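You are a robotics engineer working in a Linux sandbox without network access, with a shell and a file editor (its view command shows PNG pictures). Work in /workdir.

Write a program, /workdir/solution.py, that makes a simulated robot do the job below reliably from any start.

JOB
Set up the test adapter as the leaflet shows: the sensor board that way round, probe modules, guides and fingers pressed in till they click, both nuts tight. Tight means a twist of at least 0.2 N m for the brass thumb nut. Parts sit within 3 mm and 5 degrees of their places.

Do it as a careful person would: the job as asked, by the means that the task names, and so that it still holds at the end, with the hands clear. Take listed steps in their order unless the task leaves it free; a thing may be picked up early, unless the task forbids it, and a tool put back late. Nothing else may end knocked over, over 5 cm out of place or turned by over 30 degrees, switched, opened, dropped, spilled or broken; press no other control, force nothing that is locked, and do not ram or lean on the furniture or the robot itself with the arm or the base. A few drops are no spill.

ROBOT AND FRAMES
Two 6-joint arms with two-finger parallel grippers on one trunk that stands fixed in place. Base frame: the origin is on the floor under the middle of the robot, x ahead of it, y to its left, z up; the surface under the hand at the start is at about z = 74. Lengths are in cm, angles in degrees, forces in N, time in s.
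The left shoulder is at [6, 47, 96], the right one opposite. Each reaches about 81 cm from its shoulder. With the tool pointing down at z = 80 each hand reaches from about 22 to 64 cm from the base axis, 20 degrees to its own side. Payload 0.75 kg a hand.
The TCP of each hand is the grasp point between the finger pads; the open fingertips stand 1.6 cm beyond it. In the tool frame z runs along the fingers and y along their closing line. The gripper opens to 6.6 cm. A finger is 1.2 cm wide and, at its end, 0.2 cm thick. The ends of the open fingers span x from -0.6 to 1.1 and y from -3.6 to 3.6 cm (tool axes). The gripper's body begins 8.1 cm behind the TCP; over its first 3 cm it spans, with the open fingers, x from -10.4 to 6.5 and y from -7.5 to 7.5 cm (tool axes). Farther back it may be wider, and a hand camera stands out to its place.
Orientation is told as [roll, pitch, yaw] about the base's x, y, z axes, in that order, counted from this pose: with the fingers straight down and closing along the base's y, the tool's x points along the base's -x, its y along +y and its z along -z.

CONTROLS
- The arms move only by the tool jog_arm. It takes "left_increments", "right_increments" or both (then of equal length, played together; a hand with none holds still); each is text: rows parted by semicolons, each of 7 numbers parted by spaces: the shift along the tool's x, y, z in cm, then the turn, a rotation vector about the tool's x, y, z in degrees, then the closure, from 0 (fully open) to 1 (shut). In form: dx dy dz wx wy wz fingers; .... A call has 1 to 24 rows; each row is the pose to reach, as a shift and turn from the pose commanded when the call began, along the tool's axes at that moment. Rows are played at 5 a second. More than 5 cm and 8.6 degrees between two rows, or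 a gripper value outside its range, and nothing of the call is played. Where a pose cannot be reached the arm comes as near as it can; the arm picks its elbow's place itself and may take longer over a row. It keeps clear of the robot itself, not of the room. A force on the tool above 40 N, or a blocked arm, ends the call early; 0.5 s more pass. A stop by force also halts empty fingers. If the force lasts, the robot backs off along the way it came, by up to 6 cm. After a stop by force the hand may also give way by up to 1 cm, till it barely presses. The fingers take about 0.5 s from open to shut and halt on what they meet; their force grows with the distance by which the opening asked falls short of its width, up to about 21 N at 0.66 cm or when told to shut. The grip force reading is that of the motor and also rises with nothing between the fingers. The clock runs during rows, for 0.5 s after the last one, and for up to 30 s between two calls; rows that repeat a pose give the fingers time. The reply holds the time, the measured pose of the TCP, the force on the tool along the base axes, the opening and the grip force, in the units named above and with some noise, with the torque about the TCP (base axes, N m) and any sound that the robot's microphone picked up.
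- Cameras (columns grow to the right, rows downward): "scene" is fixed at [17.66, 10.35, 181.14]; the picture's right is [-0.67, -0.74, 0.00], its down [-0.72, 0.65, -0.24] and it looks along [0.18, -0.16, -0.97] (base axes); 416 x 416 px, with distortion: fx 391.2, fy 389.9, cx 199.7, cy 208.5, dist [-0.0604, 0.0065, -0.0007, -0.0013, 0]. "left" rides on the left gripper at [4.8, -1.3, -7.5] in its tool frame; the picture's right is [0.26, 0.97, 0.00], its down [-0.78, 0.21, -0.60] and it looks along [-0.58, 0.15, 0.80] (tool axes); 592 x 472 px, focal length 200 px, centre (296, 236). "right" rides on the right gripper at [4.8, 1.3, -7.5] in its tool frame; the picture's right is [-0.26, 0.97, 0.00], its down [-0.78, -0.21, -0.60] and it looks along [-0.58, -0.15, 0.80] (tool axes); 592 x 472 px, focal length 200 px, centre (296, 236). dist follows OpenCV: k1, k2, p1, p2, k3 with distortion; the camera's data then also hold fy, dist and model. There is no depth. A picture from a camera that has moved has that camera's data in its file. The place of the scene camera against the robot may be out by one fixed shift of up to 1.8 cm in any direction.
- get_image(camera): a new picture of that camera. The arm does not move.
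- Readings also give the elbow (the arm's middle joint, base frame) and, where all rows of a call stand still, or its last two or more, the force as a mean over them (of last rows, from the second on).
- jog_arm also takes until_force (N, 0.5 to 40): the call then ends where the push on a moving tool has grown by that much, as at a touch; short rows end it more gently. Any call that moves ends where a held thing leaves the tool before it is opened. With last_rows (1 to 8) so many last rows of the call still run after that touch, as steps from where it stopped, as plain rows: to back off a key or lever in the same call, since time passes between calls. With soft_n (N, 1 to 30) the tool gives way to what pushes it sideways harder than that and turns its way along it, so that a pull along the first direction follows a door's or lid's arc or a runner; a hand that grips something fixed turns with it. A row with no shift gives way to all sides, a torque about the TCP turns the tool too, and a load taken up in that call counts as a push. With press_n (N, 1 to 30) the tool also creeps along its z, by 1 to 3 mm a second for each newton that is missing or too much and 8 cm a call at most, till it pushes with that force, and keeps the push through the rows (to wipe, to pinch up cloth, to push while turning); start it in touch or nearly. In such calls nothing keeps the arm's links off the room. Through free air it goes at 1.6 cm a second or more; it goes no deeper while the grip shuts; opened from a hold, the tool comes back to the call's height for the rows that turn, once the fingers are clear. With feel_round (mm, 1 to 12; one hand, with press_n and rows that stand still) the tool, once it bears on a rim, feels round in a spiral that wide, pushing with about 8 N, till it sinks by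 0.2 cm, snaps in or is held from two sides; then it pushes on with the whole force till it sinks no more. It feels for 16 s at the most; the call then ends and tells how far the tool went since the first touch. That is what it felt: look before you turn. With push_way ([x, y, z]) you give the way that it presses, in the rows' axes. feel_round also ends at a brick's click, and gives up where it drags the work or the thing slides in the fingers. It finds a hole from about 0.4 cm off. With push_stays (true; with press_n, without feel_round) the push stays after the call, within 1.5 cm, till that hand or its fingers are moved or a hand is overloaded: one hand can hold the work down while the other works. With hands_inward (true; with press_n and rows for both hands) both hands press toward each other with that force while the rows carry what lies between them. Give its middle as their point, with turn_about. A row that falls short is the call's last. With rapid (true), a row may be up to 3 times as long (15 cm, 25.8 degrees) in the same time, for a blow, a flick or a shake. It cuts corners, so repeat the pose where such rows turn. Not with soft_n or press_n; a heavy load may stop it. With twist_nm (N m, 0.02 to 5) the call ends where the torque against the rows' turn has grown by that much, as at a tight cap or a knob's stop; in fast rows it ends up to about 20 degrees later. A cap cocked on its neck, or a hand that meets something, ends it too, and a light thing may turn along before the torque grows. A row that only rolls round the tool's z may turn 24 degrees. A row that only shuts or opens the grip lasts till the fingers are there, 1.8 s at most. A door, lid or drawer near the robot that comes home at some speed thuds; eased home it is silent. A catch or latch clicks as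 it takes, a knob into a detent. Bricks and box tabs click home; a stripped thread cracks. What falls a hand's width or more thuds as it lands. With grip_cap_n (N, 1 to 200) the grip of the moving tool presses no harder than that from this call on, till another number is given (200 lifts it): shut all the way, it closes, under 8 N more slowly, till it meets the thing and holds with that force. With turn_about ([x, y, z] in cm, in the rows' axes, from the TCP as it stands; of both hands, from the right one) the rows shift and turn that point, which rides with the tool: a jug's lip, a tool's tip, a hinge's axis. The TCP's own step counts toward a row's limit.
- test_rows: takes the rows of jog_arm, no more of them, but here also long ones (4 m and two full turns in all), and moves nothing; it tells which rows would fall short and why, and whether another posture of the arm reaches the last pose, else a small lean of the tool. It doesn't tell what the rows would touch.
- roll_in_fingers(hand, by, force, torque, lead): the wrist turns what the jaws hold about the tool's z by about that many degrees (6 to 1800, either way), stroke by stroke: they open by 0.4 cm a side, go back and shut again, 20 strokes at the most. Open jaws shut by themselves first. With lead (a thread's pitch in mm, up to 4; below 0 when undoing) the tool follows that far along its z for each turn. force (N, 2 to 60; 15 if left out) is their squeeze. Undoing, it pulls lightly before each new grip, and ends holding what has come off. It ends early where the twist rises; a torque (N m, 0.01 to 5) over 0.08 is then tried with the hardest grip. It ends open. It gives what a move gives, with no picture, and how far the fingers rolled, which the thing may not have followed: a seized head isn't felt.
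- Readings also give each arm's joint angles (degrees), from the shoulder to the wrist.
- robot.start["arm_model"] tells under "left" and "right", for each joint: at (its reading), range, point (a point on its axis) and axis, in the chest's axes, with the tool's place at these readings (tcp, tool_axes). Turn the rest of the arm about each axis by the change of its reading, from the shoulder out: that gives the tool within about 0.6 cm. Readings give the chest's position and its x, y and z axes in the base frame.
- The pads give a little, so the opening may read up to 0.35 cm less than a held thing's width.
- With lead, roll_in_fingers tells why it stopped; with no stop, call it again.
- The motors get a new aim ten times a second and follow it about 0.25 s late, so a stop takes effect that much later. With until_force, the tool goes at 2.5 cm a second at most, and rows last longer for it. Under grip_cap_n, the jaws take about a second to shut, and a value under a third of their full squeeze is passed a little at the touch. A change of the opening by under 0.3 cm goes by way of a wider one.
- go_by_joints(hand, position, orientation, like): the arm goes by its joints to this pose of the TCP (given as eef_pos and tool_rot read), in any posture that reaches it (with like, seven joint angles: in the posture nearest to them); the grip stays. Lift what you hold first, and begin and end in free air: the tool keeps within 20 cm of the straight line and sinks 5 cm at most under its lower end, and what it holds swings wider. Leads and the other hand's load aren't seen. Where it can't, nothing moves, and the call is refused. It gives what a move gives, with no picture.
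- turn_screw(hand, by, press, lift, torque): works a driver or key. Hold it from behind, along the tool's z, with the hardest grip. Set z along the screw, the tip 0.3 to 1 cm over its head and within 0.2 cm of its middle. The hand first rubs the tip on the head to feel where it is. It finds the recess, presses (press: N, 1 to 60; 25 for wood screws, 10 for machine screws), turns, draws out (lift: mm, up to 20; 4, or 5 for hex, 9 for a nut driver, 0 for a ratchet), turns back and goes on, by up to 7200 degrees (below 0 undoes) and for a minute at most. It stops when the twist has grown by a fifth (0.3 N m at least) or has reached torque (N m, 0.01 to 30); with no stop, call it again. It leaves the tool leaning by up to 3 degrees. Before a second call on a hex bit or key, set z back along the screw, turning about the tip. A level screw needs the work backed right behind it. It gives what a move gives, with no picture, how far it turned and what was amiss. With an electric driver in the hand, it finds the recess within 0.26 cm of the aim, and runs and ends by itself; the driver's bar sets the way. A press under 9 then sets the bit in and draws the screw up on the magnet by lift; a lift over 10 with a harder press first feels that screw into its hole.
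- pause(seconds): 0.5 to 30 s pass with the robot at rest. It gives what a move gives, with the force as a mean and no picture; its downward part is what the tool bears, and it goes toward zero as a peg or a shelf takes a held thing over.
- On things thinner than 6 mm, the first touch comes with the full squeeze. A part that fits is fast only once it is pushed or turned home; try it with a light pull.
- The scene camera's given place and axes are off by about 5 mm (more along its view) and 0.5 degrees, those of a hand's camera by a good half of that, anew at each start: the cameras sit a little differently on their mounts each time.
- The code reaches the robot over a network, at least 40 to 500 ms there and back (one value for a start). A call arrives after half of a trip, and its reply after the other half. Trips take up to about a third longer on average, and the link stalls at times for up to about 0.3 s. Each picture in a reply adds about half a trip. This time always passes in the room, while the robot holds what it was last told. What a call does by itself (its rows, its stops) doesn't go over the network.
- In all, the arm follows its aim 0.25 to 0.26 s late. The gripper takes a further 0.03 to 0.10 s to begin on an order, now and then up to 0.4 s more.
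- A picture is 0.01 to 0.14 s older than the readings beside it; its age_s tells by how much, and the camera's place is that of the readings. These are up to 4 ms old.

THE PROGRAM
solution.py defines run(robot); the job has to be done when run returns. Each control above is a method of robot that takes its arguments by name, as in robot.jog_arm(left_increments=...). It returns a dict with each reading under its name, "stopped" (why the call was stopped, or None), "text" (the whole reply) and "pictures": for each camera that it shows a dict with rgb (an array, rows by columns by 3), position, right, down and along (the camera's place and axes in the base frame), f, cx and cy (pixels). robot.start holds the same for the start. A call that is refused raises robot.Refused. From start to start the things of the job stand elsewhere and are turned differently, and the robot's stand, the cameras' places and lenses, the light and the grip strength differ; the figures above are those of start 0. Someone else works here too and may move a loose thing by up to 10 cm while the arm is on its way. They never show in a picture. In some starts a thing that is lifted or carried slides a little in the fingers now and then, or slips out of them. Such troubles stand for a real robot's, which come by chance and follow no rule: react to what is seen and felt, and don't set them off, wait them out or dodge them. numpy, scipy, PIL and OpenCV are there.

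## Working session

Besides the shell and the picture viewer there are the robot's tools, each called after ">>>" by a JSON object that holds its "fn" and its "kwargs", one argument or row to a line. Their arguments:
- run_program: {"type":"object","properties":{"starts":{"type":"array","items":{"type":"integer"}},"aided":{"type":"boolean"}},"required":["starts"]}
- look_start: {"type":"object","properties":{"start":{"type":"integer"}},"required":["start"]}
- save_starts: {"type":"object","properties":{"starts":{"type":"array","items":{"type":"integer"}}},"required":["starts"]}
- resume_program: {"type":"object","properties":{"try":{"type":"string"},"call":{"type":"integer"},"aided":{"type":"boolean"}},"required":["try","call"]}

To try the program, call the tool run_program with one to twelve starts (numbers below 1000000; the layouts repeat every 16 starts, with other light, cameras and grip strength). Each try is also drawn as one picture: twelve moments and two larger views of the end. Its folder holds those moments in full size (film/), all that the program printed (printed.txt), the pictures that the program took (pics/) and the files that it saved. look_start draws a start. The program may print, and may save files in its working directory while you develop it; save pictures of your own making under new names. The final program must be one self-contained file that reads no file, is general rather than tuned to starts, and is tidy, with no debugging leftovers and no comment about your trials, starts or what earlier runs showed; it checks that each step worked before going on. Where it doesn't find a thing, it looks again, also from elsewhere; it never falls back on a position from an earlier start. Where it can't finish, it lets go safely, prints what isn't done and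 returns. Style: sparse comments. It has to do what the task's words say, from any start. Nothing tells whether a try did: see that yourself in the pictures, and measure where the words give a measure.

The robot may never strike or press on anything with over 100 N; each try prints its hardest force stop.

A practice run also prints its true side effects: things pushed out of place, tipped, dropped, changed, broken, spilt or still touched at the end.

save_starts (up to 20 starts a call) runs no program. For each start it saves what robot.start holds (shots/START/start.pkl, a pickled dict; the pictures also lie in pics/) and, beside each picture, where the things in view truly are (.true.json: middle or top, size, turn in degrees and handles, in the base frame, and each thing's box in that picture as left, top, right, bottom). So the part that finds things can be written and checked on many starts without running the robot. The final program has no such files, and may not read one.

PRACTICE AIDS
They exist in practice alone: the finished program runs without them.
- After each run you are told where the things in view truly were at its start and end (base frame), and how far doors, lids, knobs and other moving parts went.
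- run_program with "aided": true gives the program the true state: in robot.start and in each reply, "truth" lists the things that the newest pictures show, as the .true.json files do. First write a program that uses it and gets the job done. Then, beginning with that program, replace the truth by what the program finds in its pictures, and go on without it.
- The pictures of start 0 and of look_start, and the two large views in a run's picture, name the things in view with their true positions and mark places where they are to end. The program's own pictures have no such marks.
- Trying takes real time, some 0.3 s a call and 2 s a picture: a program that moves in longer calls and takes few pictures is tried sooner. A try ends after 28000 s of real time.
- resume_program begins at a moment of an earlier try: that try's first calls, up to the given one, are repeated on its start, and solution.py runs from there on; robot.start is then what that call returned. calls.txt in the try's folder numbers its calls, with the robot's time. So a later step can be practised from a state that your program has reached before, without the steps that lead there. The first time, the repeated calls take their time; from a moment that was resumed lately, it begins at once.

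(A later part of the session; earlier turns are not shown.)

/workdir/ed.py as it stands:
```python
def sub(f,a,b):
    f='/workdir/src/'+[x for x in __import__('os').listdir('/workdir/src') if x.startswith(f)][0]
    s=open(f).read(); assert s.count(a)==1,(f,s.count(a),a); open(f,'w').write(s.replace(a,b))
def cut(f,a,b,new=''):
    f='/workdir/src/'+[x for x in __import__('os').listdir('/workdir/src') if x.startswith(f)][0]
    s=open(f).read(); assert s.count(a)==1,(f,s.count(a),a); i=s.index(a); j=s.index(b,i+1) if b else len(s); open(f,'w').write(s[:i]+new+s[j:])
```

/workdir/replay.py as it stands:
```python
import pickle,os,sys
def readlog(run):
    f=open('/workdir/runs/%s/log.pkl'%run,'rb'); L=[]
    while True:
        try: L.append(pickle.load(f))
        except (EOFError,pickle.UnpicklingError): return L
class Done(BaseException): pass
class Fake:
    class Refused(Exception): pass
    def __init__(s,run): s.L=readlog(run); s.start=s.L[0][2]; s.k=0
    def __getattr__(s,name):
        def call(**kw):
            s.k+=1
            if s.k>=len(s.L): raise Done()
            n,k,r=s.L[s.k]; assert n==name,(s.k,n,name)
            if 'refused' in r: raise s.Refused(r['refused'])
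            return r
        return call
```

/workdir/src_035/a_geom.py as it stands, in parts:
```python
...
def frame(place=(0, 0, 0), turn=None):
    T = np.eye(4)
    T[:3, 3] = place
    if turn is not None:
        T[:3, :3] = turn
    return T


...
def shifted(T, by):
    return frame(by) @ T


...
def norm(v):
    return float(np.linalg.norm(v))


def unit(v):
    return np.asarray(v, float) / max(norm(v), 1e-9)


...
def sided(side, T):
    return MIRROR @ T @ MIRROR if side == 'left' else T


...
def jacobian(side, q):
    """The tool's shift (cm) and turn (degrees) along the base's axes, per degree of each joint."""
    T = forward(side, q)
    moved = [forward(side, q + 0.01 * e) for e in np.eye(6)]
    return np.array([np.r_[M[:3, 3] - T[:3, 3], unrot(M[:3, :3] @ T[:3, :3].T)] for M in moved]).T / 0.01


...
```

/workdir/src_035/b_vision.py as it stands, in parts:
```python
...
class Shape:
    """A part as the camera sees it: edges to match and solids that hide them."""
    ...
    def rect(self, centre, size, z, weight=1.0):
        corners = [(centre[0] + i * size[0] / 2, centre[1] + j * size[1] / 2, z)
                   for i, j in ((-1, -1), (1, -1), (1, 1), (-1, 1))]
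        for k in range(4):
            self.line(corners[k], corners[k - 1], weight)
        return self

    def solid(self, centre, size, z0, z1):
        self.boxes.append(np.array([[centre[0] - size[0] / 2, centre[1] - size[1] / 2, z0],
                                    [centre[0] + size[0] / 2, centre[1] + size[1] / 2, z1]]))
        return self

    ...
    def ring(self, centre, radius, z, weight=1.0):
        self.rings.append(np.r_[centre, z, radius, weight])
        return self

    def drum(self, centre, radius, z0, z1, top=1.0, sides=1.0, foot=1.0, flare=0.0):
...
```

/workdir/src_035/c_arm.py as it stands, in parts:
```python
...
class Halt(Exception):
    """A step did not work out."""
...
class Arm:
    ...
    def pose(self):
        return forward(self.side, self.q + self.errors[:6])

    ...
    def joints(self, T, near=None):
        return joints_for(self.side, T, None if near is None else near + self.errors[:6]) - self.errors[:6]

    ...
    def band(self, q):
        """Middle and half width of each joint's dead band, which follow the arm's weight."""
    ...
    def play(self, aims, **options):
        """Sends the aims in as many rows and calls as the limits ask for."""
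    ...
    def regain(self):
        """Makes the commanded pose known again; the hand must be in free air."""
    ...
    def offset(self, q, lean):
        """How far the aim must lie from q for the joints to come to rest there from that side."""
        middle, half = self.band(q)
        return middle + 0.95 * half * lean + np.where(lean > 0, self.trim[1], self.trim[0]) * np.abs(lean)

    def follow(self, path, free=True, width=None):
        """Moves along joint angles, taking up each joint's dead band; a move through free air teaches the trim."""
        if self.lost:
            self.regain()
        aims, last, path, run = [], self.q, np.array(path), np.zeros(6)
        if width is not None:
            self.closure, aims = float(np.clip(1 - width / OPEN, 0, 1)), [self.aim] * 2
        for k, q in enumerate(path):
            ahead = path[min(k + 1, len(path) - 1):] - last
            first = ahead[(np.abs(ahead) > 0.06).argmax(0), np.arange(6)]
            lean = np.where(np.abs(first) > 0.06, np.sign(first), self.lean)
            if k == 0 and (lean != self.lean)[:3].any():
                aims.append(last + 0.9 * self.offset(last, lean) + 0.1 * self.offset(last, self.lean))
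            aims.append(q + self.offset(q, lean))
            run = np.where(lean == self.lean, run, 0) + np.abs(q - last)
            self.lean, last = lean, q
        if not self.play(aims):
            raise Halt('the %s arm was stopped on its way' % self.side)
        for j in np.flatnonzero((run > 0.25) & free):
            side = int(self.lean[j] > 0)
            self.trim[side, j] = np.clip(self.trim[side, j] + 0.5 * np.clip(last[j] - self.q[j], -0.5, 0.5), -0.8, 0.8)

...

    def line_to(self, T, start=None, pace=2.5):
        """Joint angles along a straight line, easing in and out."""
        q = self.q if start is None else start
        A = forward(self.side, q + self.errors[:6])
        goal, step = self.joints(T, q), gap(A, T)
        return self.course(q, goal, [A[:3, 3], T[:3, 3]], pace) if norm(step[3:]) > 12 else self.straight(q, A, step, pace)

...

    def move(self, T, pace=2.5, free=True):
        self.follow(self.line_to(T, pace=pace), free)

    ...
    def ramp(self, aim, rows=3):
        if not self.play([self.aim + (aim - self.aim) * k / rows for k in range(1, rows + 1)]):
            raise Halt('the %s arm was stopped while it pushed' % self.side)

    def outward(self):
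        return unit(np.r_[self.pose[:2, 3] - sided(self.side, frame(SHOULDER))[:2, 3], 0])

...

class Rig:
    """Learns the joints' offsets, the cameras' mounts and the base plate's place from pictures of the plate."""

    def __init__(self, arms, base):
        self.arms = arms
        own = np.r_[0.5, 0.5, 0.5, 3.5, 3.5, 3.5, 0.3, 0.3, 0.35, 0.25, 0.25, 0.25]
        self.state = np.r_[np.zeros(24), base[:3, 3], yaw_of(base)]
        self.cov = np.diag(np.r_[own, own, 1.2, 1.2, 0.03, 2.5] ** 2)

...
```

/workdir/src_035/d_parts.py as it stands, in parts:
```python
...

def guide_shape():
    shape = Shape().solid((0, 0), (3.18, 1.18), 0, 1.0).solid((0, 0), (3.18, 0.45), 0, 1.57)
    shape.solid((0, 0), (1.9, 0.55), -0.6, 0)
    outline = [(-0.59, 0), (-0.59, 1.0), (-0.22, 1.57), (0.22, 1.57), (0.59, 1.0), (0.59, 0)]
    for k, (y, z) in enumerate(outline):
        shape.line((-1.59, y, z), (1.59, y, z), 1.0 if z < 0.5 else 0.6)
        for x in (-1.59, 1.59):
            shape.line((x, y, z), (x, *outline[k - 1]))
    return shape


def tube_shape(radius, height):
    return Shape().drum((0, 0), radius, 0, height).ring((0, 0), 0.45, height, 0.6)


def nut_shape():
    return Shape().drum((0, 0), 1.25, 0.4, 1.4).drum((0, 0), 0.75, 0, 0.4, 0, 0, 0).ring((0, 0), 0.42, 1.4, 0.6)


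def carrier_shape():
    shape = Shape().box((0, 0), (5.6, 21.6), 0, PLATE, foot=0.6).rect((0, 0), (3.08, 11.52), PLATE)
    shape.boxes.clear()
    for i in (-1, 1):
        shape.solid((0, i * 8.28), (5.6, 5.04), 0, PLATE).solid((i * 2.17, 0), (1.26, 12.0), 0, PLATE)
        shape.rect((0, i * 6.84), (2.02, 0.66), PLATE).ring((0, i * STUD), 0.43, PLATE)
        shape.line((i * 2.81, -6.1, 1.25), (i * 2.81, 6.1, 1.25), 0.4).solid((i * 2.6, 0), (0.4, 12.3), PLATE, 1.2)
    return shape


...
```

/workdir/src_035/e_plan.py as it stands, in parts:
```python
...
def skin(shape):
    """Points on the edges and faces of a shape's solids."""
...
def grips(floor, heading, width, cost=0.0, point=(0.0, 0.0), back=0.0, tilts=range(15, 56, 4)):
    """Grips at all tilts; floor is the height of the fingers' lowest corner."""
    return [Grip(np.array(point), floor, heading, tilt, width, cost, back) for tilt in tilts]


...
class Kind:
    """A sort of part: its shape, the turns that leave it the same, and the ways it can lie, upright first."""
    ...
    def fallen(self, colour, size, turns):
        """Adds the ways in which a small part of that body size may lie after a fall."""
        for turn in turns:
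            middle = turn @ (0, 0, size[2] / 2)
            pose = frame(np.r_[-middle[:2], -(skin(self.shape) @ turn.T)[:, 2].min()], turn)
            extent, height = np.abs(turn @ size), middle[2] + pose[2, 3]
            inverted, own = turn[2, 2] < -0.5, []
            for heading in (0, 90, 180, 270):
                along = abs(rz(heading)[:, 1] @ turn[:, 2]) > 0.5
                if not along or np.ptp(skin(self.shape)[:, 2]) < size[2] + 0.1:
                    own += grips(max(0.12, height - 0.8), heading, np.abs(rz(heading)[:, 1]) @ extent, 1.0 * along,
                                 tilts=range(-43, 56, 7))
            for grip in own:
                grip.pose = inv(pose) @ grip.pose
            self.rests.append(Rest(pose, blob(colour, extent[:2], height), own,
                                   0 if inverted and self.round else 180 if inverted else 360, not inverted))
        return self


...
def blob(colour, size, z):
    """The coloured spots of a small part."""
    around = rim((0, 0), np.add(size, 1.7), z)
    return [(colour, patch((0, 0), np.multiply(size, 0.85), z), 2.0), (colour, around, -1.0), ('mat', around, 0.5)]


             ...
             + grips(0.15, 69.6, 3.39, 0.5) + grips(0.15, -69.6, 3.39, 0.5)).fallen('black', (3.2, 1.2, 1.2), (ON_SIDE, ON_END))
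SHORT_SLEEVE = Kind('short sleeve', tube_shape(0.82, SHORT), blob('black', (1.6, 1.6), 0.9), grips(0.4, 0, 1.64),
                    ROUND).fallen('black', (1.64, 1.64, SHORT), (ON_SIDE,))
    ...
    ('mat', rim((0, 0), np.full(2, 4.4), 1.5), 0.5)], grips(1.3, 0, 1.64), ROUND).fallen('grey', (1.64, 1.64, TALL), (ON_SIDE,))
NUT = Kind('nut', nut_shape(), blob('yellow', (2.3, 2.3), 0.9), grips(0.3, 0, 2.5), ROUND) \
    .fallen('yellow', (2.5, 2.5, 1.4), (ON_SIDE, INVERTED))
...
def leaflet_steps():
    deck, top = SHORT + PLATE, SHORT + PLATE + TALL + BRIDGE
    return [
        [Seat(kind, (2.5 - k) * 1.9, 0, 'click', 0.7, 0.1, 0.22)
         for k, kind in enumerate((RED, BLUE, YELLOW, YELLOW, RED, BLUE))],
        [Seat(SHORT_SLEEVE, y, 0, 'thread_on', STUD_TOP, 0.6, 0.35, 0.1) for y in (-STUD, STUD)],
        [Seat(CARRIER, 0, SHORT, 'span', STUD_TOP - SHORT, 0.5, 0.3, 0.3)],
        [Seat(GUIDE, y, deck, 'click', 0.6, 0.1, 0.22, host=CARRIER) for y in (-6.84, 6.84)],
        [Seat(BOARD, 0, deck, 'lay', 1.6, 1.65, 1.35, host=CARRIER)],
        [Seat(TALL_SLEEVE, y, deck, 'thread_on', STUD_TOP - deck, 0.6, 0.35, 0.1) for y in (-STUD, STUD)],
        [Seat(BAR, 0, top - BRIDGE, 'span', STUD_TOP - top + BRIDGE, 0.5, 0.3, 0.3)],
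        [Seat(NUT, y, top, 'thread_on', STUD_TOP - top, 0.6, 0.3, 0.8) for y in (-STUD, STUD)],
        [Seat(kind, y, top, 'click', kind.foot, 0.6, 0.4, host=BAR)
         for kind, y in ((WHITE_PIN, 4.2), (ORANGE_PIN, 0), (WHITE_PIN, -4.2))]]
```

```bash
cd /workdir && cat src/g_hands.py
```

```text
# ------------------------------------------------------- picking and carrying

class Hold:
    """A planned or made grip on a thing; pose is the thing's in the tool's frame, and goal where it is to go.

    With a rest, the goal is a place on the table on the way; without, it is the seat in the base plate's frame.
    """

    def __init__(self, arm, thing, grip, source, goal, rest=None):
        self.arm, self.thing, self.grip, self.source, self.goal, self.rest = arm, thing, grip, source, goal, rest
        self.pose, self.anchor, self.failed = inv(grip.pose), None, False

    @property
    def place(self):
        return self.arm.pose @ self.pose

    def tool(self, T):
        return T @ inv(self.pose)


class Hands(Bench):
    """Chooses grips, picks things up and puts them down."""

    def stances(self, thing, pose, grips, spare, rise):
        """For each arm and grip that suit the thing at that pose: the cost and the tool's pose."""
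        room = Room(self.placed(thing) + [(thing.kind.shape, pose)])
        found = {(arm, grip): stance(arm, thing.kind, pose, grip, room, spare, rise) for arm in self.arms for grip in grips}
        return {key: (cost + key[1].cost, T) for key, (cost, T) in found.items() if T is not None}

    def cheapest(self, thing, pose, ends, spare, bound=np.inf):
        """Of the grips that suit one end of a move, the best for the thing at that pose too."""
        room, best = Room(self.placed(thing) + [(thing.kind.shape, pose)]), (bound, None)
        for (arm, grip), (cost, there) in sorted(ends.items(), key=lambda item: item[1][0]):
            if cost < best[0]:
                more, here = stance(arm, thing.kind, pose, grip, room, spare, 4, best[0] - cost)
                best = (cost + more, (arm, grip, here, there)) if here is not None else best
        return best if best[1] else (np.inf, None)

    def free_places(self, thing, rest):
        """Poses on the bare mat, well clear of the other things."""
        room, poses = Room(self.placed(thing)), []
        outline = apply(rest.pose, skin(thing.kind.shape)[::7]) * [1, 1, 0]
        outline = np.vstack([outline + step for step in corners((-1.5, 1.5), (-1.5, 1.5), (0,))])
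        for place in corners(np.arange(29, 52, 4.4), np.arange(-30, 31, 5), (TABLE,)):
            for yaw in range(0, max(rest.span, 1), 30):
                level = frame(place, rz(yaw))
                if apply(level, outline)[:, 0].min() > 23 and tint(self.scene, 'mat', apply(level, outline)[None])[0] > 0.9 \
                        and room.distance(thing.kind.shape, level @ rest.pose) > 3.5:
                    poses.append(level @ rest.pose)
        return poses

    def plan(self, thing, seat):
        """The next move of a thing: to its seat, or else to a place on the table from which it can go there."""
        base = self.rig.base()
        goal = base @ shifted(seat.pose, seat.release * UP)
        at_seat = {thing.rest: self.stances(thing, goal, thing.rest.grips, 0.3, seat.entry + 2 - seat.release)}
        cost, direct = self.cheapest(thing, thing.pose, at_seat[thing.rest], 1.2)
        dbg('plan', thing.kind.name, 'direct %.2f' % cost, direct and (direct[0].side, direct[1].heading, direct[1].tilt))
        best = None
        if direct:
            arm, grip, source, there = direct
            best = Hold(arm, thing, grip, source, shifted(inv(base) @ there @ inv(grip.pose), -seat.release * UP))
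        if cost < 5.5:
            return best
        cost, at_source = cost - 2.5, self.stances(thing, thing.pose, thing.rest.grips, 1.2, 4)
        for rest in [rest for rest in thing.kind.rests if rest.steady and at_source]:
            if rest not in at_seat:
                at_seat[rest] = self.stances(thing, goal, rest.grips, 0.3, seat.entry + 2 - seat.release)
            for pose in self.free_places(thing, rest) if at_seat[rest] else ():
                way = 0.02 * (norm(pose[:2, 3] - thing.pose[:2, 3]) + norm(pose[:2, 3] - goal[:2, 3]))
                second = way + self.cheapest(thing, pose, at_seat[rest], 1.2, cost - way)[0]
                first, move = self.cheapest(thing, pose, at_source, 1.2, cost - second) if second < cost else (0, None)
                if move:
                    arm, grip, there, source = move
                    cost, best = first + second, Hold(arm, thing, grip, source, there @ inv(grip.pose), rest)
            if best and best.rest:
                break
        if best is None:
            raise Halt('no grip leads the %s to its seat' % thing.kind.name)
        dbg('  staged %.2f' % cost, best.arm.side, best.grip.heading, best.grip.tilt, best.goal[:3, 3], '%.0f' % yaw_of(best.goal))
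        return best

    def touch_down(self, arm, T):
        """Comes down to T through free air, a second time if it ends too far off."""
        arm.land(T, 0.4, True)
        if norm(gap(arm.pose, T)[:3]) > 0.14:
            dbg('  reland', gap(arm.pose, T))
            miss = gap(arm.pose, T)[:3]
            arm.rise(T, 1.3)
            arm.land(shifted(T, 0.4 * miss), 0.3)

    def pick(self, hold, lift):
        arm, thing, grip = hold.arm, hold.thing, hold.grip
        own, planned = inv(thing.pose) @ hold.source, hold.source
        arm.fingers(min(grip.width + 1.2, OPEN), 1)
        T = planned
        for _ in range(2):
            self.go(arm, shifted(T, 4 * UP))
            self.sight(arm, thing)
            T, before = thing.pose @ own, T
            if norm(gap(before, T)[:2]) < 0.9:
                break
        if strain(arm, T) == np.inf or min(Room(self.placed()).clearance(arm.side, T, grip.width + 1.0)) < -0.25:
            raise Halt('the %s needs another grip' % thing.kind.name)
        self.touch_down(arm, T)
        arm.fingers(0, 4)
        dbg('grip', '%.2f of %.2f' % (arm.width, grip.width), gap(arm.pose, T))
        if not -0.5 < arm.width - grip.width < 0.25:
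            arm.fingers(min(grip.width + 1.2, OPEN))
            thing.astray, thing.holder = arm.width < 0.5, thing.holder
            raise Halt('the grip on the %s went wrong' % thing.kind.name)
        hold.pose = shifted(inv(grip.pose), (apply(inv(arm.pose) @ T, PAD) - PAD) * [1, 0, 1])
        self.hold, thing.holder = hold, None
        arm.move(shifted(arm.pose, lift * UP), 1.5)
        self.inspect(arm.look())

    def inspect(self, view):
        """Measures how the thing sits between the pads, where it can slide and pivot."""
        hold, pad = self.hold, frame(PAD)
        if hold.arm.width < hold.grip.width - 0.9:
            raise Halt('the %s has left the fingers' % hold.thing.kind.name)
        own = hold.grip.pose @ pad
        step = between(pad, hold.pose @ own) * [1, 0, 1, 0, 1, 0]
        step[:3] = step[:3] if hold.anchor is None else hold.anchor
        prior, fits = nudge(pad, step) @ inv(own), []
        for slide, pivot in ((0.14, 1.5) if hold.anchor is None else (0.06, 4.0), (0.4, 10.0)):
            cov = np.linalg.inv(carried(spread(slide, 0.03, slide, 0.25, pivot, 0.25), inv(pad) @ prior))
            cov[5, 5] += 4.0 * (hold.grip.heading % 90 != 0)
            fits.append(locate(view, hold.thing.kind.shape, hold.arm.pose @ prior, np.linalg.inv(cov), self.placed()))
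        slid = fits[1].share > fits[0].share + 0.1 and fits[1].count > fits[0].count
        fit = fits[slid]
        hold.pose = inv(hold.arm.pose) @ fit.pose
        if slid or hold.anchor is None:
            hold.anchor = between(pad, hold.pose @ own)[:3] * [1, 0, 1]
        dbg('  held %.2f %.2f n %d' % (fits[0].share, fits[1].share, fit.count), between(pad, hold.pose @ own), hold.arm.width, snap('held', view, [(hold.thing.kind.shape, fit.pose)]))

    def let_go(self, pose):
        """Opens the fingers as far as there is room and draws the hand back; the thing is then at that pose."""
        hold, arm, room = self.hold, self.hold.arm, Room(self.placed())
        widths = np.minimum(hold.grip.width + np.array([0.5, 0.8, 1.1, 1.4]), OPEN)
        clear = np.array([room.clearance(arm.side, arm.pose, width)[0] for width in widths])
        dbg('  open', clear)
        arm.fingers(widths[clear >= min(0.15, clear[0] - 0.03)].max())
        hold.thing.pose, hold.thing.rest, self.hold = pose, hold.rest or hold.thing.kind.rests[0], None
        away = shifted(arm.pose, 2 * UP - 2 * arm.pose[:3, 2])
        try:
            arm.move(away, 1.5)
        except Halt:  # the robot may halt as the fingers lose touch with the thing
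            arm.move(away, 1.5)

    def put_down(self):
        hold, arm = self.hold, self.hold.arm
        self.go(arm, hold.tool(shifted(hold.goal, 2.5 * UP)))
        self.inspect(arm.look())
        T = hold.tool(hold.goal)
        T = shifted(T, max(0.0, TABLE - apply(T, TIP_CORNERS)[:, 2].min()) * UP)
        arm.land(shifted(T, -0.12 * UP))
        dbg('put', gap(arm.pose, T), arm.reply[arm.side + '_ft_force'])
        self.let_go(shifted(hold.goal, (hold.place - hold.goal)[:3, 3] * [1, 1, 0]))

    def set_aside(self):
        """Puts the held thing on the table, as near as the grip allows."""
        hold = self.hold
        ends = {(hold.arm, hold.grip): (0.0, None)}
        for rest in hold.thing.kind.rests:
            for pose in sorted(self.free_places(hold.thing, rest), key=lambda T: norm(gap(T, hold.place)[:2])):
                move = self.cheapest(hold.thing, pose, ends, 1.2, 6.0)[1]
                if move:
                    hold.goal, hold.rest = move[2] @ inv(hold.grip.pose), rest
                    return self.put_down()
        raise Halt('there is no room for the %s' % hold.thing.kind.name)

    def recover(self):
        """Brings the hand into free air after a mishap and notes whether it still holds anything."""
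        arm, hold = self.active, self.hold
        if arm is None:
            return
        arm.take(self.robot.pause(seconds=1.0))
        if hold and arm.width < hold.grip.width - 0.9:
            hold.thing.pose, hold.thing.astray, self.hold = hold.place, True, None
        on_stud = self.hold and norm(hold.place[:2, 3] - self.rig.base()[:2, 3]) < 11
        rise = self.rig.base()[2, 3] + STUD_TOP + hold.thing.kind.foot + 1.2 - hold.place[2, 3] if on_stud else 0
        arm.move(shifted(arm.pose, np.clip(max(rise, 83 - arm.pose[2, 3]), 1.5, 11) * UP), 1.2)
        if self.hold:
            self.inspect(arm.look())
```

```bash
cd /workdir && cat src/h_job.py; cat harness.py exp.py dev.py
```

```text
# -------------------------------------------------------------------- the job

PROBES = ((0, 0), (0, 0), (0, 0), (-0.1, 0), (0.1, 0), (0, 0.1), (0, -0.1), (-0.2, 0), (0.2, 0), (0, 0.2), (0, -0.2))
SHOVES = ((4, 0), (7, 0), (10, 0), (13, 0), (13, 5), (13, -5), (16, 0), (16, 8), (16, -8), (20, 0))
NAIL = np.array([1.0, 0.0, 1.68])
TIGHT = 0.3


class Job(Hands):
    """Carries out the leaflet's steps."""

    def __init__(self, robot):
        super().__init__(robot)
        self.mark = 0

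    def clicked(self):
        """Whether the part in work has clicked and not come loose again."""
        return self.heard[self.mark:][-1:] == ['snap']

    def line_up(self, arm, view, seat):
        """The base plate's pose in this view, told by the part that has the seat's hole."""
        base = self.every(BASE)[0]
        T = self.rig.learn_base(arm, view, BASE.shape, self.in_view(base))
        T = self.rig.base() if T is None else T
        for thing in self.things:
            thing.pose = self.rig.base() @ inv(base.pose) @ thing.pose if thing.done else thing.pose
        base.pose = self.rig.base()
        dbg('  base', between(base.pose, T))
        if seat.host:
            host = self.every(seat.host)[0]
            own = inv(base.pose) @ host.pose
            fit = refine(view, host.kind.shape, T @ own, T @ own, spread(0.1, 0.1, 0.04, 0.15, 0.15, 0.3),
                         self.in_view(host), (4, 3, 2, 2))
            dbg('  host %.2f' % fit.share, between(T @ own, fit.pose))
            T = fit.pose @ inv(own) if fit.share > 0.4 else T
        return T

    def take_aim(self, seat):
        """Measures the held part and its seat in one picture; returns the part's goal."""
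        view = self.hold.arm.look()
        goal = self.line_up(self.hold.arm, view, seat) @ self.hold.goal
        self.inspect(view)
        return goal

    def offset(self, goal, point):
        return apply(self.hold.place, point) - apply(goal, point)

    def enter(self, seat, foot, tipped=np.eye(4)):
        """Pecks with the part's foot till it sinks into its hole; returns the goal and the sideways aim.

        The first landing stays in the air and only shows where the arm comes to rest.
        """
        hold, arm = self.hold, self.hold.arm
        self.go(arm, hold.tool(shifted(self.rig.base() @ hold.goal @ tipped, (seat.entry + 2) * UP)))
        out, bias = arm.outward(), np.zeros(3)
        goal = self.take_aim(seat)
        for k, probe in enumerate(PROBES):
            aside, height = probe @ np.array([out, np.cross(UP, out)]), seat.entry + (-seat.reach if k else 0.6)
            T = hold.tool(shifted(goal @ tipped, aside + height * UP - bias))
            arm.rise(T, 1.4 + seat.reach * (k > 0))
            arm.land(T, free=not k)
            miss, start = self.offset(goal, foot) - aside - height * UP, arm.aim
            dbg('land', k, probe, 'miss', np.array([miss @ out, miss @ np.cross(UP, out)]), 'z %.2f' % (self.offset(goal, foot)[2] - seat.entry), arm.reply[arm.side + '_ft_force'][2], between(goal @ tipped, hold.place)[3:])
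            if k and seat.reach < seat.depth and (norm(miss[:2]) < 0.17 or self.offset(goal, foot)[2] < seat.entry - 0.15):
                for down, outward in ((4, 0), (5, -4), (5, 3), (8, 0)):
                    if self.offset(goal, foot)[2] > seat.entry - seat.depth:
                        arm.ramp(start + arm.load(outward * out - down * UP, goal[:3, 3]))
                        dbg('   push', down, outward, self.offset(goal, foot) - seat.entry * UP, arm.reply[arm.side + '_ft_force'][2])
            felt = self.offset(goal, foot)[2] < seat.entry - seat.depth
            goal = self.take_aim(seat)
            seen, lean = self.offset(goal, foot), lean_of(inv(goal @ tipped) @ hold.place)
            dbg('   seen', seen - seat.entry * UP, 'lean %.1f' % lean)
            if self.clicked() or felt and seen[2] < seat.entry - seat.depth + 0.12 and norm(seen[:2]) < 0.45 and lean < 7:
                return goal, aside - bias * [1, 1, 0]
            bias += 0.6 * miss * [1, 1, 0] if k else 0.4 * miss
        raise Halt('the %s does not go into its hole' % seat.kind.name)

    def lower(self, goal, aside, height):
        """Leads the held part down its studs or hole, as far as it goes freely."""
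        hold, arm = self.hold, self.hold.arm
        start = hold.place[2, 3] - goal[2, 3]
        for h in np.linspace(start, height, int(max(start - height, 0) / 1.6) + 2)[1:]:
            arm.move(hold.tool(shifted(goal, aside + h * UP)), 0.6, False)
            dbg('  lower %.2f' % h, gap(goal, hold.place), arm.reply[arm.side + '_ft_force'])
            if hold.place[2, 3] - goal[2, 3] > h + 0.6:
                return

    def bear(self, arm, shoves, travel):
        """Pushes down, and to and fro, ever harder till it clicks or the hand has sunk that far; then eases off."""
        start, floor = arm.q + arm.offset(arm.q, arm.lean), arm.pose[2, 3] - travel
        point, ahead = apply(arm.pose, PAD), unit(np.cross(arm.pose[:3, 1], UP))
        for down, forth in shoves:
            if self.clicked() or arm.pose[2, 3] < floor:
                break
            arm.ramp(start + arm.load(forth * ahead - down * UP, point), 2)
            dbg('   bear', down, forth, '%.2f' % (arm.pose[2, 3] - floor - travel), arm.reply[arm.side + '_ft_force'])
        arm.ramp(arm.q + arm.offset(arm.q, arm.lean) + arm.load(-1.5 * UP, point), 2)

    def click(self, seat):
        hold = self.hold
        goal, aside = self.enter(seat, -seat.kind.foot * UP)
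        if seat.entry > 1.5:
            self.lower(goal, aside, 0.3)
        self.bear(hold.arm, SHOVES, hold.place[2, 3] - goal[2, 3] + 0.6)
        if not self.clicked():
            raise Halt('the %s does not click' % seat.kind.name)
        return goal

    def thread_on(self, seat):
        goal, aside = self.enter(seat, np.zeros(3))
        self.lower(goal, aside, seat.release)
        return goal

    def lay(self, seat):
        return self.enter(seat, np.zeros(3))[0]

    def span(self, seat):
        """Puts a plate on both studs: the hole near the hand first, then the far one."""
        hold, arm = self.hold, self.hold.arm
        side = 1 if apply(hold.grip.pose, PAD - (0, 0, 2))[1] > 0 else -1
        hinge = frame((0, side * STUD, 0))

        def tipped(lift, swing=0.0):
            return hinge @ frame(turn=rz(swing) @ rx(-side * lift)) @ inv(hinge)

        goal, aside = self.enter(seat, hinge[:3, 3], tipped(3))
        bias = 0.0
        for swing in (0, 0, 0.6, -0.6, 1.2, -1.2, 1.8, -1.8):
            arm.move(hold.tool(shifted(goal @ tipped(2.5, swing - bias), aside + (seat.entry - 0.7) * UP)), 0.5, False)
            arm.move(hold.tool(shifted(goal @ tipped(-0.3, swing - bias), aside + (seat.entry - 0.8) * UP)), 0.5, False)
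            bias += 0.6 * (between(goal, hold.place)[5] - swing)
            goal = self.take_aim(seat)
            dbg('level', swing, '%.2f' % bias, self.offset(goal, hinge[:3, 3]) - seat.entry * UP, self.offset(goal, -hinge[:3, 3]) - seat.entry * UP)
            if self.offset(goal, -hinge[:3, 3])[2] < seat.entry - 0.4:
                self.lower(goal, aside, seat.release)
                return goal
        raise Halt('the %s does not go over the far stud' % seat.kind.name)

    def examine(self, seat):
        """Looks at a part that was let go over its seat; returns its pose in the seat's frame."""
        thing, arm = seat.thing, self.active
        if arm is None or norm(gap(arm.pose, thing.pose)[:2]) > 16:
            arm = self.vantage(thing.pose[:2, 3], 22.0)
        view = arm.look()
        thing.astray = True
        goal = self.line_up(arm, view, seat) @ seat.pose
        goal = min((goal @ turn for turn in thing.kind.turns), key=lambda T: norm(between(T, thing.pose)[3:]))
        tip, turn = (1.5, 0.7) if thing.kind in TOPS else (3.0, 0.01 if thing.kind.round else 3.0)
        tries = [(goal, 0.2)] + [(shifted(goal, h * UP), 0.35) for h in np.arange(0.5, seat.entry + 0.3, 0.7)]
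        if seat.entry < 1:
            tries += [(goal @ frame((0, 0, -0.2), rot(lean)) @ frame(0.7 * UP), 0.2)
                      for lean in ((11, 0, 0), (-11, 0, 0), (22, 0, 0), (-22, 0, 0), (0, 12, 0), (0, -12, 0))]
        fits = [locate(view, thing.kind.shape, T, spread(0.1, 0.1, up, tip, tip, turn), self.placed()) for T, up in tries]
        fit = max(fits, key=lambda f: min(1.0, f.count / 8) * f.share + 0.07 * (f is fits[0]))
        dbg('examine', ['%.2f' % f.share for f in fits], '%d' % fit.count, between(goal, fit.pose), self.heard[self.mark:], snap('examine', view, [(thing.kind.shape, fit.pose)]))
        if fit.share < 0.3:
            seat.filled = False
            raise Halt('the %s is not on its seat' % thing.kind.name)
        thing.pose, thing.astray = fit.pose, False
        return inv(goal) @ fit.pose

    def press(self, seat, spot):
        """Presses on a spot of a part with the shut fingers."""
        thing = seat.thing
        room, point, options = Room(self.placed(thing)), apply(thing.pose, spot), []
        for arm in self.arms:
            for heading in range(-180, 180, 15):
                for tilt in range(15, 48, 4):
                    R = leaning(heading, tilt)
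                    T = frame(point - R @ NAIL, R)
                    options.append((max(strain(arm, T), strain(arm, shifted(T, 2 * UP))) + (tilt / 35) ** 4
                                    + (arm is not self.active), arm, T))
        options = sorted(options, key=lambda option: option[0])[:40]
        cost, arm, T = min(((cost + tightness(*np.subtract(room.clearance(arm.side, shifted(T, -0.4 * UP), 0.0), 0.15)), arm, T)
                            for cost, arm, T in options), key=lambda option: option[0])
        dbg('press', arm.side, '%.2f' % cost, '%.0f %.0f' % (yaw_of(T @ frame(turn=DOWN)), 180 - lean_of(T)))
        if cost == np.inf:
            raise Halt('no finger gets to the %s' % thing.kind.name)
        self.go(arm, shifted(T, 2.2 * UP))
        arm.fingers(0.0)
        self.examine(seat)
        T = frame(apply(thing.pose, spot) - T[:3, :3] @ NAIL, T[:3, :3])
        arm.rise(T, 1.6)
        arm.land(shifted(T, 0.45 * UP))
        T = shifted(T, 0.8 * gap(arm.pose, T)[:3] * [1, 1, 0])
        arm.rise(T, 1.4)
        arm.land(shifted(T, -0.1 * UP))
        dbg('  touch', gap(T, arm.pose), arm.reply[arm.side + '_ft_force'])
        self.bear(arm, SHOVES[:3], 1.6)
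        arm.move(shifted(arm.pose, 2 * UP - 1.5 * arm.pose[:3, 2]), 1.0)
        arm.fingers(3.0)

    def finish(self, seat):
        """Checks a part that was let go, and presses it down where it hangs on a stud."""
        kind = seat.kind
        for attempt in range(4):
            off = self.examine(seat)
            if kind is NUT:
                return self.tighten(seat)
            if seat.way == 'click':
                if self.clicked():
                    return
                break
            ends = [np.array([0, y, TOPS[kind]]) for y in (-7.7, 7.7)] if seat.way == 'span' \
                else [np.array([0.5 if seat.way == 'thread_on' else 0, 0, skin(kind.shape)[:, 2].max()])]
            high = max(ends, key=lambda spot: apply(off, spot)[2])
            if norm(off[:2, 3]) > 0.5:
                break
            if apply(off, high)[2] - high[2] < 0.25 and lean_of(off) < 4.5 + 3 * (kind not in TOPS):
                return
            if attempt < 3:
                self.press(seat, high)
        seat.filled = False
        raise Halt('the %s does not sit right' % kind.name)

    def tighten(self, seat):
        """Turns the nut down stroke by stroke, till the wrist feels it tight on the bar."""
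        nut, room, options = seat.thing, Room(self.placed(seat.thing)), []
        low = self.rig.base() @ seat.pose
        for arm in self.arms:
            ahead = np.degrees(np.arctan2(*(low[:2, 3] - sided(arm.side, frame(SHOULDER))[:2, 3])[::-1]))
            for grip in NUT.rests[0].grips[:7]:
                good = [h for h in ahead + np.arange(-55, 56, 5) if all(
                    strain(arm, frame(low[:3, 3] + up * UP, rz(h)) @ grip.pose) < 3.5 for up in (-0.2, 1.5))
                    and min(room.clearance(arm.side, frame(low[:3, 3], rz(h)) @ grip.pose, 3.6)) > 0.2]
                if len(good) > 4 and np.ptp(good) < 5 * len(good):
                    options.append((np.ptp(good) - 2.5 * grip.tilt, arm, grip, good[-1], good[0]))
        if not options:
            raise Halt('no hand can turn the nut')
        _, arm, grip, first, last = max(options, key=lambda option: option[0])
        place, heights = nut.pose[:3, 3].copy(), []
        dbg('tighten', arm.side, grip.tilt, first, last)

        def arc(start, end, sink):
            path = [arm.q]
            for h in np.linspace(start, end, int(abs(end - start) / 7.2) + 2)[1:]:
                path.append(arm.joints(frame(place - sink * UP, rz(h)) @ grip.pose, path[-1]))
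            return path[1:]

        T = frame(place, rz(first)) @ grip.pose
        arm.fingers(3.7, 1)
        self.go(arm, shifted(T, 2.5 * UP))
        for stroke in range(int(4500 / (first - last))):
            near = place[2] - low[2, 3] < 0.27
            if stroke % 3 == 0 or near:
                view = arm.look()
                low = self.line_up(arm, view, seat) @ seat.pose
                fit = locate(view, NUT.shape, frame(np.r_[low[:2, 3], place[2]]), spread(0.06, 0.06, 0.15, 0.7, 0.7, 0.01))
                if fit.share > 0.4:
                    place, nut.pose = np.r_[(low[:2, 3] + fit.pose[:2, 3]) / 2, fit.pose[2, 3]], fit.pose
                dbg('stroke', stroke, 'h %.2f share %.2f' % (place[2] - low[2, 3], fit.share), stroke % 9 or snap('nut', view, [(NUT.shape, fit.pose)]))
            if stroke == 0:
                arm.land(frame(place, rz(first)) @ grip.pose, 0.4)
            heights.append(place[2])
            if len(heights) > 12 and heights[-12] - place[2] < 0.05 and not near:
                raise Halt('the nut does not run down')
            steps, twists = np.linspace(first, last, int((first - last) / 7.2) + 2 if near else 2), []
            for start, end in zip(steps, steps[1:]):
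                arm.follow(arc(start, end, 0.12), False, 0.0 if start == first else None)
                moment = np.array(arm.reply[arm.side + '_moment'])
                twists.append(moment @ arm.pose[:3, 2] / arm.pose[2, 2])
                dbg(near and say('    tw %.0f %.2f mz %.2f w %.2f d6 %.2f' % (end, twists[-1], moment[2], arm.width, (arm.aim - arm.q)[5])))
                if near and twists[-1] > TIGHT + 0.5:
                    break
            seated = near and len(heights) > 3 and heights[-3] - place[2] < 0.04
            if near and max(twists) > (0.23 if seated else TIGHT + 0.5):
                arm.follow([arm.q], False, 3.7)
                arm.move(shifted(arm.pose, 2 * UP - 2 * arm.pose[:3, 2]), 1.5)
                return
            place[2] -= 0.125 * (first - last) / 360 * (not near)
            arm.follow(arc(end, first, 0.0), True, 3.7)
        raise Halt('the nut does not get tight')

    def fetch(self, seat):
        """Picks the seat's part up, by way of the table where it needs another hand or grip."""
        if seat.thing is None:
            spare = [thing for thing in self.every(seat.kind) if not thing.done]
            seat.thing = max(spare, key=lambda thing: thing.pose[1, 3] * np.sign(seat.pose[1, 3] + 0.1))
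        thing = seat.thing
        for _ in range(4):
            if self.hold is None:
                for lost in (thing.holder, thing):
                    if lost and lost.astray:
                        self.find(lost)
                home = self.rig.base() @ seat.pose
                fitted = norm(gap(home, thing.pose)[:2]) < 1
                self.pick(self.plan(thing, seat), max(3.5, thing.kind.foot * bool(thing.holder) + 1.6,
                                                      fitted * (seat.entry + 1.5 + gap(thing.pose, home)[2])))
            if self.hold.rest is None:
                return
            self.put_down()
        raise Halt('the %s cannot be brought to its seat' % thing.kind.name)

    def install(self, seat):
        for attempt in range(9):
            dbg('=====', seat.kind.name, seat.pose[:3, 3], 'attempt', attempt, 'call', self.robot.n)
            try:
                if attempt:
                    self.recover()
                    if self.hold and self.hold.rest is None and self.hold.failed and seat.kind.rests[0].steady:
                        self.set_aside()
                if not seat.filled:
                    self.fetch(seat)
                    self.mark, self.hold.failed = len(self.heard), True
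                    goal = getattr(self, seat.way)(seat)
                    seat.filled = True
                    self.let_go(goal)
                self.finish(seat)
                seat.thing.done = True
                if seat.kind not in (NUT,):
                    seat.thing.pose = min((self.rig.base() @ seat.pose @ turn for turn in seat.kind.turns),
                                          key=lambda T: norm(between(T, seat.thing.pose)[3:]))
                return
            except (Halt, self.robot.Refused) as why:
                print('%s: %s' % (seat.kind.name, why))
                dbg('HALT', why)
        raise Halt('the %s could not be fitted' % seat.kind.name)

    def withdraw(self):
        """Puts down what is held and takes the hands away."""
        for action in (self.recover, lambda: self.hold and self.set_aside(),
                       lambda: self.active and self.go(self.active, sided(self.active.side, ASIDE))):
            try:
                action()
            except (Halt, self.robot.Refused) as why:
                print(why)


def run(robot):
    job, seats = Job(robot), sum(leaflet_steps(), [])
    try:
        job.survey()
        for seat in seats:
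            job.install(seat)
    except (Halt, robot.Refused) as why:
        print('Stopped: %s. Not done: %s.' % (why, ', '.join(
            seat.kind.name for seat in seats if not (seat.thing and seat.thing.done))))
    job.withdraw()
import glob,pickle,time,builtins,sys,traceback,os
for _f in sorted(glob.glob('/workdir/src/*.py')): exec(compile(open(_f).read(),_f,'exec'))
np.set_printoptions(precision=2,suppress=True,linewidth=190)
class Spy:
    def __init__(s,robot):
        s.robot=robot; s.start=robot.start; s.Refused=robot.Refused; s.n=0; s.f=open('log.pkl','wb'); s.t=robot.start.get('t',0)
        pickle.dump(('start',{},dict(robot.start)),s.f)
    def __getattr__(s,name):
        fn=getattr(s.robot,name)
        def call(**kw):
            try: r=fn(**kw)
            except s.Refused as e:
                pickle.dump((name,kw,{'refused':str(e)}),s.f); say('REFUSED',name,str(e)[:200]); raise
            s.n+=1; s.t=r.get('t',s.t); pickle.dump((name,kw,dict(r)),s.f); s.f.flush()
            extra=[l for l in r['text'].split('\n') if l and 'joints allow' not in l and 'stops so far' not in l and not l.startswith(('t:','left_','right_','chest','truth','{')) and name!='get_image']
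            if extra or r['stopped']: say('   <<',s.n,name,r['stopped'],' | '.join(extra)[:260])
            return r
        return call
_out=None
def say(*a):
    global _out
    if _out is None: _out=open('out.txt','w')
    print(*a,file=_out); _out.flush()
_k=[0]
def snap(tag,view,items=(),others=()):
    loc=sys._getframe(1).f_locals
    if tag in('sight','held','examine','nut'):
        th=loc['hold'].thing if tag=='held' else loc.get('main') or loc.get('thing') or loc['nut']
        with open('obs.log','ab') as f: pickle.dump((loc['self'].robot.n,tag,th.kind.name,view.pose.copy(),items[0][1].copy(),np.packbits(view.free),loc['self'].active.pose),f)
    im=cv2.resize(view.rgb[:,:,::-1],None,fx=2,fy=2,interpolation=cv2.INTER_CUBIC)
    for k,(shape,T) in enumerate(items):
        if not (shape.lines or shape.rings): continue
        p,t,w=visible_edges(view,shape,T,others,pitch=4)
        for u in (view.project(apply(T,p))+0.5)*2-0.5:
            cv2.circle(im,(int(round(u[0]*16)),int(round(u[1]*16))),12,[(255,0,255),(0,255,255),(0,0,255),(255,255,0)][k%4],-1,cv2.LINE_AA,4)
    os.makedirs('s',exist_ok=True); cv2.imwrite('s/%03d_%s.jpg'%(_k[0],tag),im); _k[0]+=1
    return '#%d'%(_k[0]-1)
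def grasp(tip,heading,tilt,spin=0):
    R=leaning(heading,tilt,spin); return frame(np.array(tip,float)-R@TIP,R)
class _P(pickle.Pickler):
    def persistent_id(s,o): return 'robot' if isinstance(o,Spy) else None
class _U(pickle.Unpickler):
    def persistent_load(s,p): return s.robot
    def find_class(s,m,n): return globals()[n] if n in globals() and isinstance(globals()[n],type) and not m.startswith('numpy') else super().find_class(m,n)
import types
_mod=types.ModuleType('devsol'); sys.modules['devsol']=_mod
def save(robot,tag,state):
    for k,v in list(globals().items()):
        if isinstance(v,type) and v.__module__ in ('builtins',globals().get('__name__'),'devsol') and k==v.__name__ and k not in dir(builtins): v.__module__='devsol'; setattr(_mod,k,v)
    with open('ck_%s.pkl'%tag,'wb') as f: _P(f).dump(state)
    say('CHECKPOINT',tag,'call',robot.n,'t',robot.t)
def load(robot,run,tag):
    u=_U(open('/workdir/runs/%s/ck_%s.pkl'%(run,tag),'rb')); u.robot=robot; return u.load()
def dbg(*a):
    a=[x for x in a if x is not None and x is not False]
    if a: say(*a)
def drive(robot,upto=99,resume=None,skip=()):
    """dev run: survey + seats, with a checkpoint after each"""
    robot=Spy(robot); t0=time.time()
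    try:
        if resume:
            job,seats=load(robot,*resume); fresh=sum(leaflet_steps(),[])
            for s,f in zip(seats,fresh): s.__dict__.update({k:v for k,v in f.__dict__.items() if k not in('thing','filled')})
            for a in job.arms: a.take(robot.start if 'left_width' in robot.start else robot.pause(seconds=.5))
        else:
            job,seats=Job(robot),sum(leaflet_steps(),[]); job.survey(); save(robot,'survey',(job,seats))
        for k,seat in enumerate(seats[:upto]):
            if k in skip or seat.thing and seat.thing.done: continue
            job.install(seat); save(robot,'s%d'%k,(job,seats)); say('cpu %.0f wall %.0f'%(time.process_time(),time.time()-t0))
    except Halt as e: say('STOPPED',e); print('STOPPED',e)
    job.withdraw(); say('END calls',robot.n)
def _pid(s,o):
    if isinstance(o,Spy): return 'robot'
    if isinstance(o,Kind): return 'K'+o.name
    if isinstance(o,Rest):
        for k in _kinds().values():
            if o in k.rests: return 'R%d%s'%(k.rests.index(o),k.name)
def _kinds(): return {k.name:k for k in globals().values() if isinstance(k,Kind)}
_P.persistent_id=_pid
_U.persistent_load=lambda s,p: s.robot if p=='robot' else _kinds()[p[1:]] if p[0]=='K' else _kinds()[p[2:]].rests[int(p[1])]
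View.__getstate__=lambda s:{k:v for k,v in s.__dict__.items() if k not in('field','tones','shades','light')}
def run(robot): drive(robot)
exec(open('/workdir/harness.py').read())
import replay
say=print
def snap(*a,**k): pass
def draw(view,items,s=2,box=None,gam=1,others=()):
    im=view.rgb[:,:,::-1]
    if gam!=1: im=(255*(im/255.)**gam).astype(np.uint8)
    x0,y0,w,h=box or (0,0,im.shape[1],im.shape[0])
    im=cv2.resize(im[y0:y0+h,x0:x0+w],None,fx=s,fy=s,interpolation=cv2.INTER_CUBIC)
    for k,(shape,T) in enumerate(items):
        p,t,w=visible_edges(view,shape,T,others,pitch=3)
        for u in (view.project(apply(T,p))+0.5-[x0,y0])*s-0.5:
            cv2.circle(im,(int(round(u[0]*16)),int(round(u[1]*16))),10,[(0,0,255),(255,0,255),(0,255,255),(255,255,0)][k%4],-1,cv2.LINE_AA,4)
    return im
```

```bash
cd /workdir && cat ed.py o.sh sec.sh
cat > e1.py <<'E'
from ed import *
cut('c_', "    def follow(self, path", "    def line_to(", '''    def follow(self, path, width=None):
        """Moves along joint angles, taking up each joint's dead band."""
        if self.lost:
            self.regain()
        aims, last, path = [], self.q, np.array(path)
        if width is not None:
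            self.closure, aims = float(np.clip(1 - width / OPEN, 0, 1)), [self.aim] * 2
        for k, q in enumerate(path):
            ahead = path[min(k + 1, len(path) - 1):] - last
            first = ahead[(np.abs(ahead) > 0.06).argmax(0), np.arange(6)]
            lean = np.where(np.abs(first) > 0.06, np.sign(first), self.lean)
            if k == 0 and (lean != self.lean)[:3].any():
                aims.append(last + 0.9 * self.offset(last, lean) + 0.1 * self.offset(last, self.lean))
            aims.append(q + self.offset(q, lean))
            self.lean, last = lean, q
        if not self.play(aims):
            raise Halt('the %s arm was stopped on its way' % self.side)

    def outward(self, T):
        return unit(np.r_[T[:2, 3] - sided(self.side, frame(SHOULDER))[:2, 3], 0])

    def slant(self, T):
        """A way up from T, per cm of height, along which the elbow keeps turning to one side."""
        out, q = self.outward(T), self.joints(T, self.q)
        up, near = ((self.joints(shifted(T, 0.3 * way), q) - q)[2] / 0.3 for way in (UP, -out))
        lean = max(0.0, 0.055 + (up + 0.2) / max(near, 0.5))
        if lean > 0.22 or q[2] < 33:
            lean = np.clip(-0.055 + (up - 0.2) / max(near, 0.5), -0.22, 0)
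        return UP + lean * out

    def rise(self, T, height):
        """Goes to a place over T from which every joint comes down to it from one definite side."""
        low = self.joints(T, self.q)
        step = self.joints(shifted(T, height * self.slant(T)), low) - low
        goal = low + np.where(np.abs(step) < 0.3, np.where(step < -0.15, -0.3, 0.3), step)
        self.follow([self.q + (goal - self.q) * t for t in (0.35, 0.7, 0.9, 1.0)])

    def land(self, T, pace=0.25, learn=0.0):
        """Comes down to T along the slant; a landing in free air may teach the trim."""
        height, start, slant = max(self.pose[2, 3] - T[2, 3], 0.1), self.q, self.slant(T)
        heights = np.linspace(height, 0, int(height / pace) + 2)
        line = np.array([self.joints(shifted(T, h * slant), start) for h in heights])
        aside = np.clip((heights / height - 0.4) / 0.6, 0, 1)[:, None] * (start - line[0])
        self.follow(np.clip(line + aside, np.minimum(start, line[-1]), np.maximum(start, line[-1]))[1:])
        for j in np.flatnonzero(np.abs(line[-1] - start) > 0.12):
            side = int(self.lean[j] > 0)
            self.trim[side, j] = np.clip(self.trim[side, j] + learn * np.clip(line[-1, j] - self.q[j], -0.5, 0.5), -0.8, 0.8)

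    def slide(self, depth):
        """Goes on down the slant after a landing, with the joints' friction as it is."""
        step = self.joints(shifted(self.pose, -depth * self.slant(self.pose)), self.q) - self.q
        self.ramp(self.aim + step, int(abs(depth) / 0.2) + 1)

''')
sub('c_', '''    def move(self, T, pace=2.5, free=True):
        self.follow(self.line_to(T, pace=pace), free)''', '''    def move(self, T, pace=2.5):
        self.follow(self.line_to(T, pace=pace))''')
cut('c_', "    def outward(self):", "class Rig:", '''    def push(self, q, force, at):
        """Aims beyond the joint angles q so that the hand, held there, bears on a point with that force."""
        J = jacobian(self.side, q + self.errors[:6])
        moment = np.cross(at - self.pose[:3, 3], force)
        load = (np.degrees(J[:3].T @ force) + J[3:].T @ moment) / 100 / STIFFNESS
        self.lean = np.where(np.abs(load) > 0.02 * norm(force), np.sign(load), self.lean)
        self.ramp(q + self.offset(q, self.lean) + load, 2)


''')
# shapes
cut('d_', "def guide_shape():", "def nut_shape", '''def guide_shape():
    shape = Shape().solid((0, 0), (3.2, 1.2), 0, 1.06).solid((0, 0), (3.2, 0.46), 0, 1.6)
    shape.box((0, 0), (2.0, 0.6), -0.6, 0, top=0)
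    outline = [(-0.6, 0), (-0.6, 1.06), (-0.23, 1.6), (0.23, 1.6), (0.6, 1.06), (0.6, 0)]
    for k, (y, z) in enumerate(outline):
        shape.line((-1.6, y, z), (1.6, y, z), 1.0 if z < 0.5 else 0.6)
        for x in (-1.6, 1.6):
            shape.line((x, y, z), (x, *outline[k - 1]))
    return shape


def sleeve_shape(height):
    return Shape().drum((0, 0), 0.88, 0, height).ring((0, 0), 0.455, height, 0.6)


''')
sub('d_', "box((0, 0), (5.6, 21.6), 0, PLATE, foot=0.6).rect((0, 0), (3.08, 11.52), PLATE)", "box((0, 0), (5.57, 21.6), 0, PLATE, foot=0.6).rect((0, 0), (3.08, 11.58), PLATE)")
sub('d_', "shape.rect((0, i * 6.84), (2.02, 0.66), PLATE).ring((0, i * STUD), 0.43, PLATE)", "shape.rect((0, i * 6.83), (2.05, 0.7), PLATE).ring((0, i * STUD), 0.46, PLATE)")
sub('e_', "for y in (-6.84, 6.84)", "for y in (-6.83, 6.83)")
cut('e_', "SHORT_SLEEVE = Kind(", "NUT = Kind(", '''SHORT_SLEEVE = Kind('short sleeve', sleeve_shape(SHORT), blob('black', (1.7, 1.7), 0.9), grips(0.4, 0, 1.76),
                    ROUND).fallen('black', (1.76, 1.76, SHORT), (ON_SIDE,))
TALL_SLEEVE = Kind('tall sleeve', sleeve_shape(TALL), [
    ('grey', rim((0, 0), np.full(2, 1.1), TALL, 8), 2.0), ('grey', rim((0, 0), np.full(2, 3.4), TALL), -1.0),
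    ('mat', rim((0, 0), np.full(2, 4.4), 1.5), 0.5)], grips(1.3, 0, 1.76), ROUND).fallen('grey', (1.76, 1.76, TALL), (ON_SIDE,))
''')
sub('e_', '''                along = abs(rz(heading)[:, 1] @ turn[:, 2]) > 0.5
                if not along or np.ptp(skin(self.shape)[:, 2]) < size[2] + 0.1:
                    own += grips(max(0.12, height - 0.8), heading, np.abs(rz(heading)[:, 1]) @ extent, 1.0 * along,
                                 tilts=range(-43, 56, 7))''', '''                if abs(rz(heading)[:, 1] @ turn[:, 2]) < 0.5:
                    own += grips(max(0.12, height - 0.8), heading, np.abs(rz(heading)[:, 1]) @ extent, tilts=range(-43, 56, 7))''')
E
python3 e1.py; grep -n "free=\|, False)\|, True,\|, False,\|outward()\|\.load(\|\.above(" src/*.py
```

```text
def sub(f,a,b):
    f='/workdir/src/'+[x for x in __import__('os').listdir('/workdir/src') if x.startswith(f)][0]
    s=open(f).read(); assert s.count(a)==1,(f,s.count(a),a); open(f,'w').write(s.replace(a,b))
def cut(f,a,b,new=''):
    f='/workdir/src/'+[x for x in __import__('os').listdir('/workdir/src') if x.startswith(f)][0]
    s=open(f).read(); assert s.count(a)==1,(f,s.count(a),a); i=s.index(a); j=s.index(b,i+1) if b else len(s); open(f,'w').write(s[:i]+new+s[j:])
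#!/bin/bash
d=$(ls -d /workdir/runs/*/ | tail -1); cat $d/out.txt | tr -s ' '; tail -5 $d/printed.txt 2>/dev/null | cut -c1-200
#!/bin/bash
# sec.sh run from_regex [nlines] : filtered log from first match
tr -s ' ' < /workdir/runs/$1/out.txt | grep -v "^ base\|^cpu\|^ open\|^ host" | awk -v p="$2" '$0~p{f=1} f' | head -${3:-60} | cut -c1-${4:-150}
src/e_plan.py:218:WHITE_PIN, ORANGE_PIN = (Kind(name + ' finger', pin_shape(length), blob(colour, (1.5, 1.5), 0.9), grips(0.25, 0, 1.6), ROUND, False)
src/g_hands.py:182:            hold.thing.pose, hold.thing.astray, self.hold = hold.place, True, None
src/h_job.py:57:        out, bias = arm.outward(), np.zeros(3)
src/h_job.py:63:            arm.land(T, free=not k)
src/h_job.py:69:                        arm.ramp(start + arm.load(outward * out - down * UP, goal[:3, 3]))
src/h_job.py:85:            arm.move(hold.tool(shifted(goal, aside + h * UP)), 0.6, False)
src/h_job.py:97:            arm.ramp(start + arm.load(forth * ahead - down * UP, point), 2)
src/h_job.py:99:        arm.ramp(arm.q + arm.offset(arm.q, arm.lean) + arm.load(-1.5 * UP, point), 2)
src/h_job.py:131:            arm.move(hold.tool(shifted(goal @ tipped(2.5, swing - bias), aside + (seat.entry - 0.7) * UP)), 0.5, False)
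src/h_job.py:132:            arm.move(hold.tool(shifted(goal @ tipped(-0.3, swing - bias), aside + (seat.entry - 0.8) * UP)), 0.5, False)
src/h_job.py:261:                arm.follow(arc(start, end, 0.12), False, 0.0 if start == first else None)
src/h_job.py:269:                arm.follow([arm.q], False, 3.7)
src/h_job.py:273:            arm.follow(arc(end, first, 0.0), True, 3.7)
```

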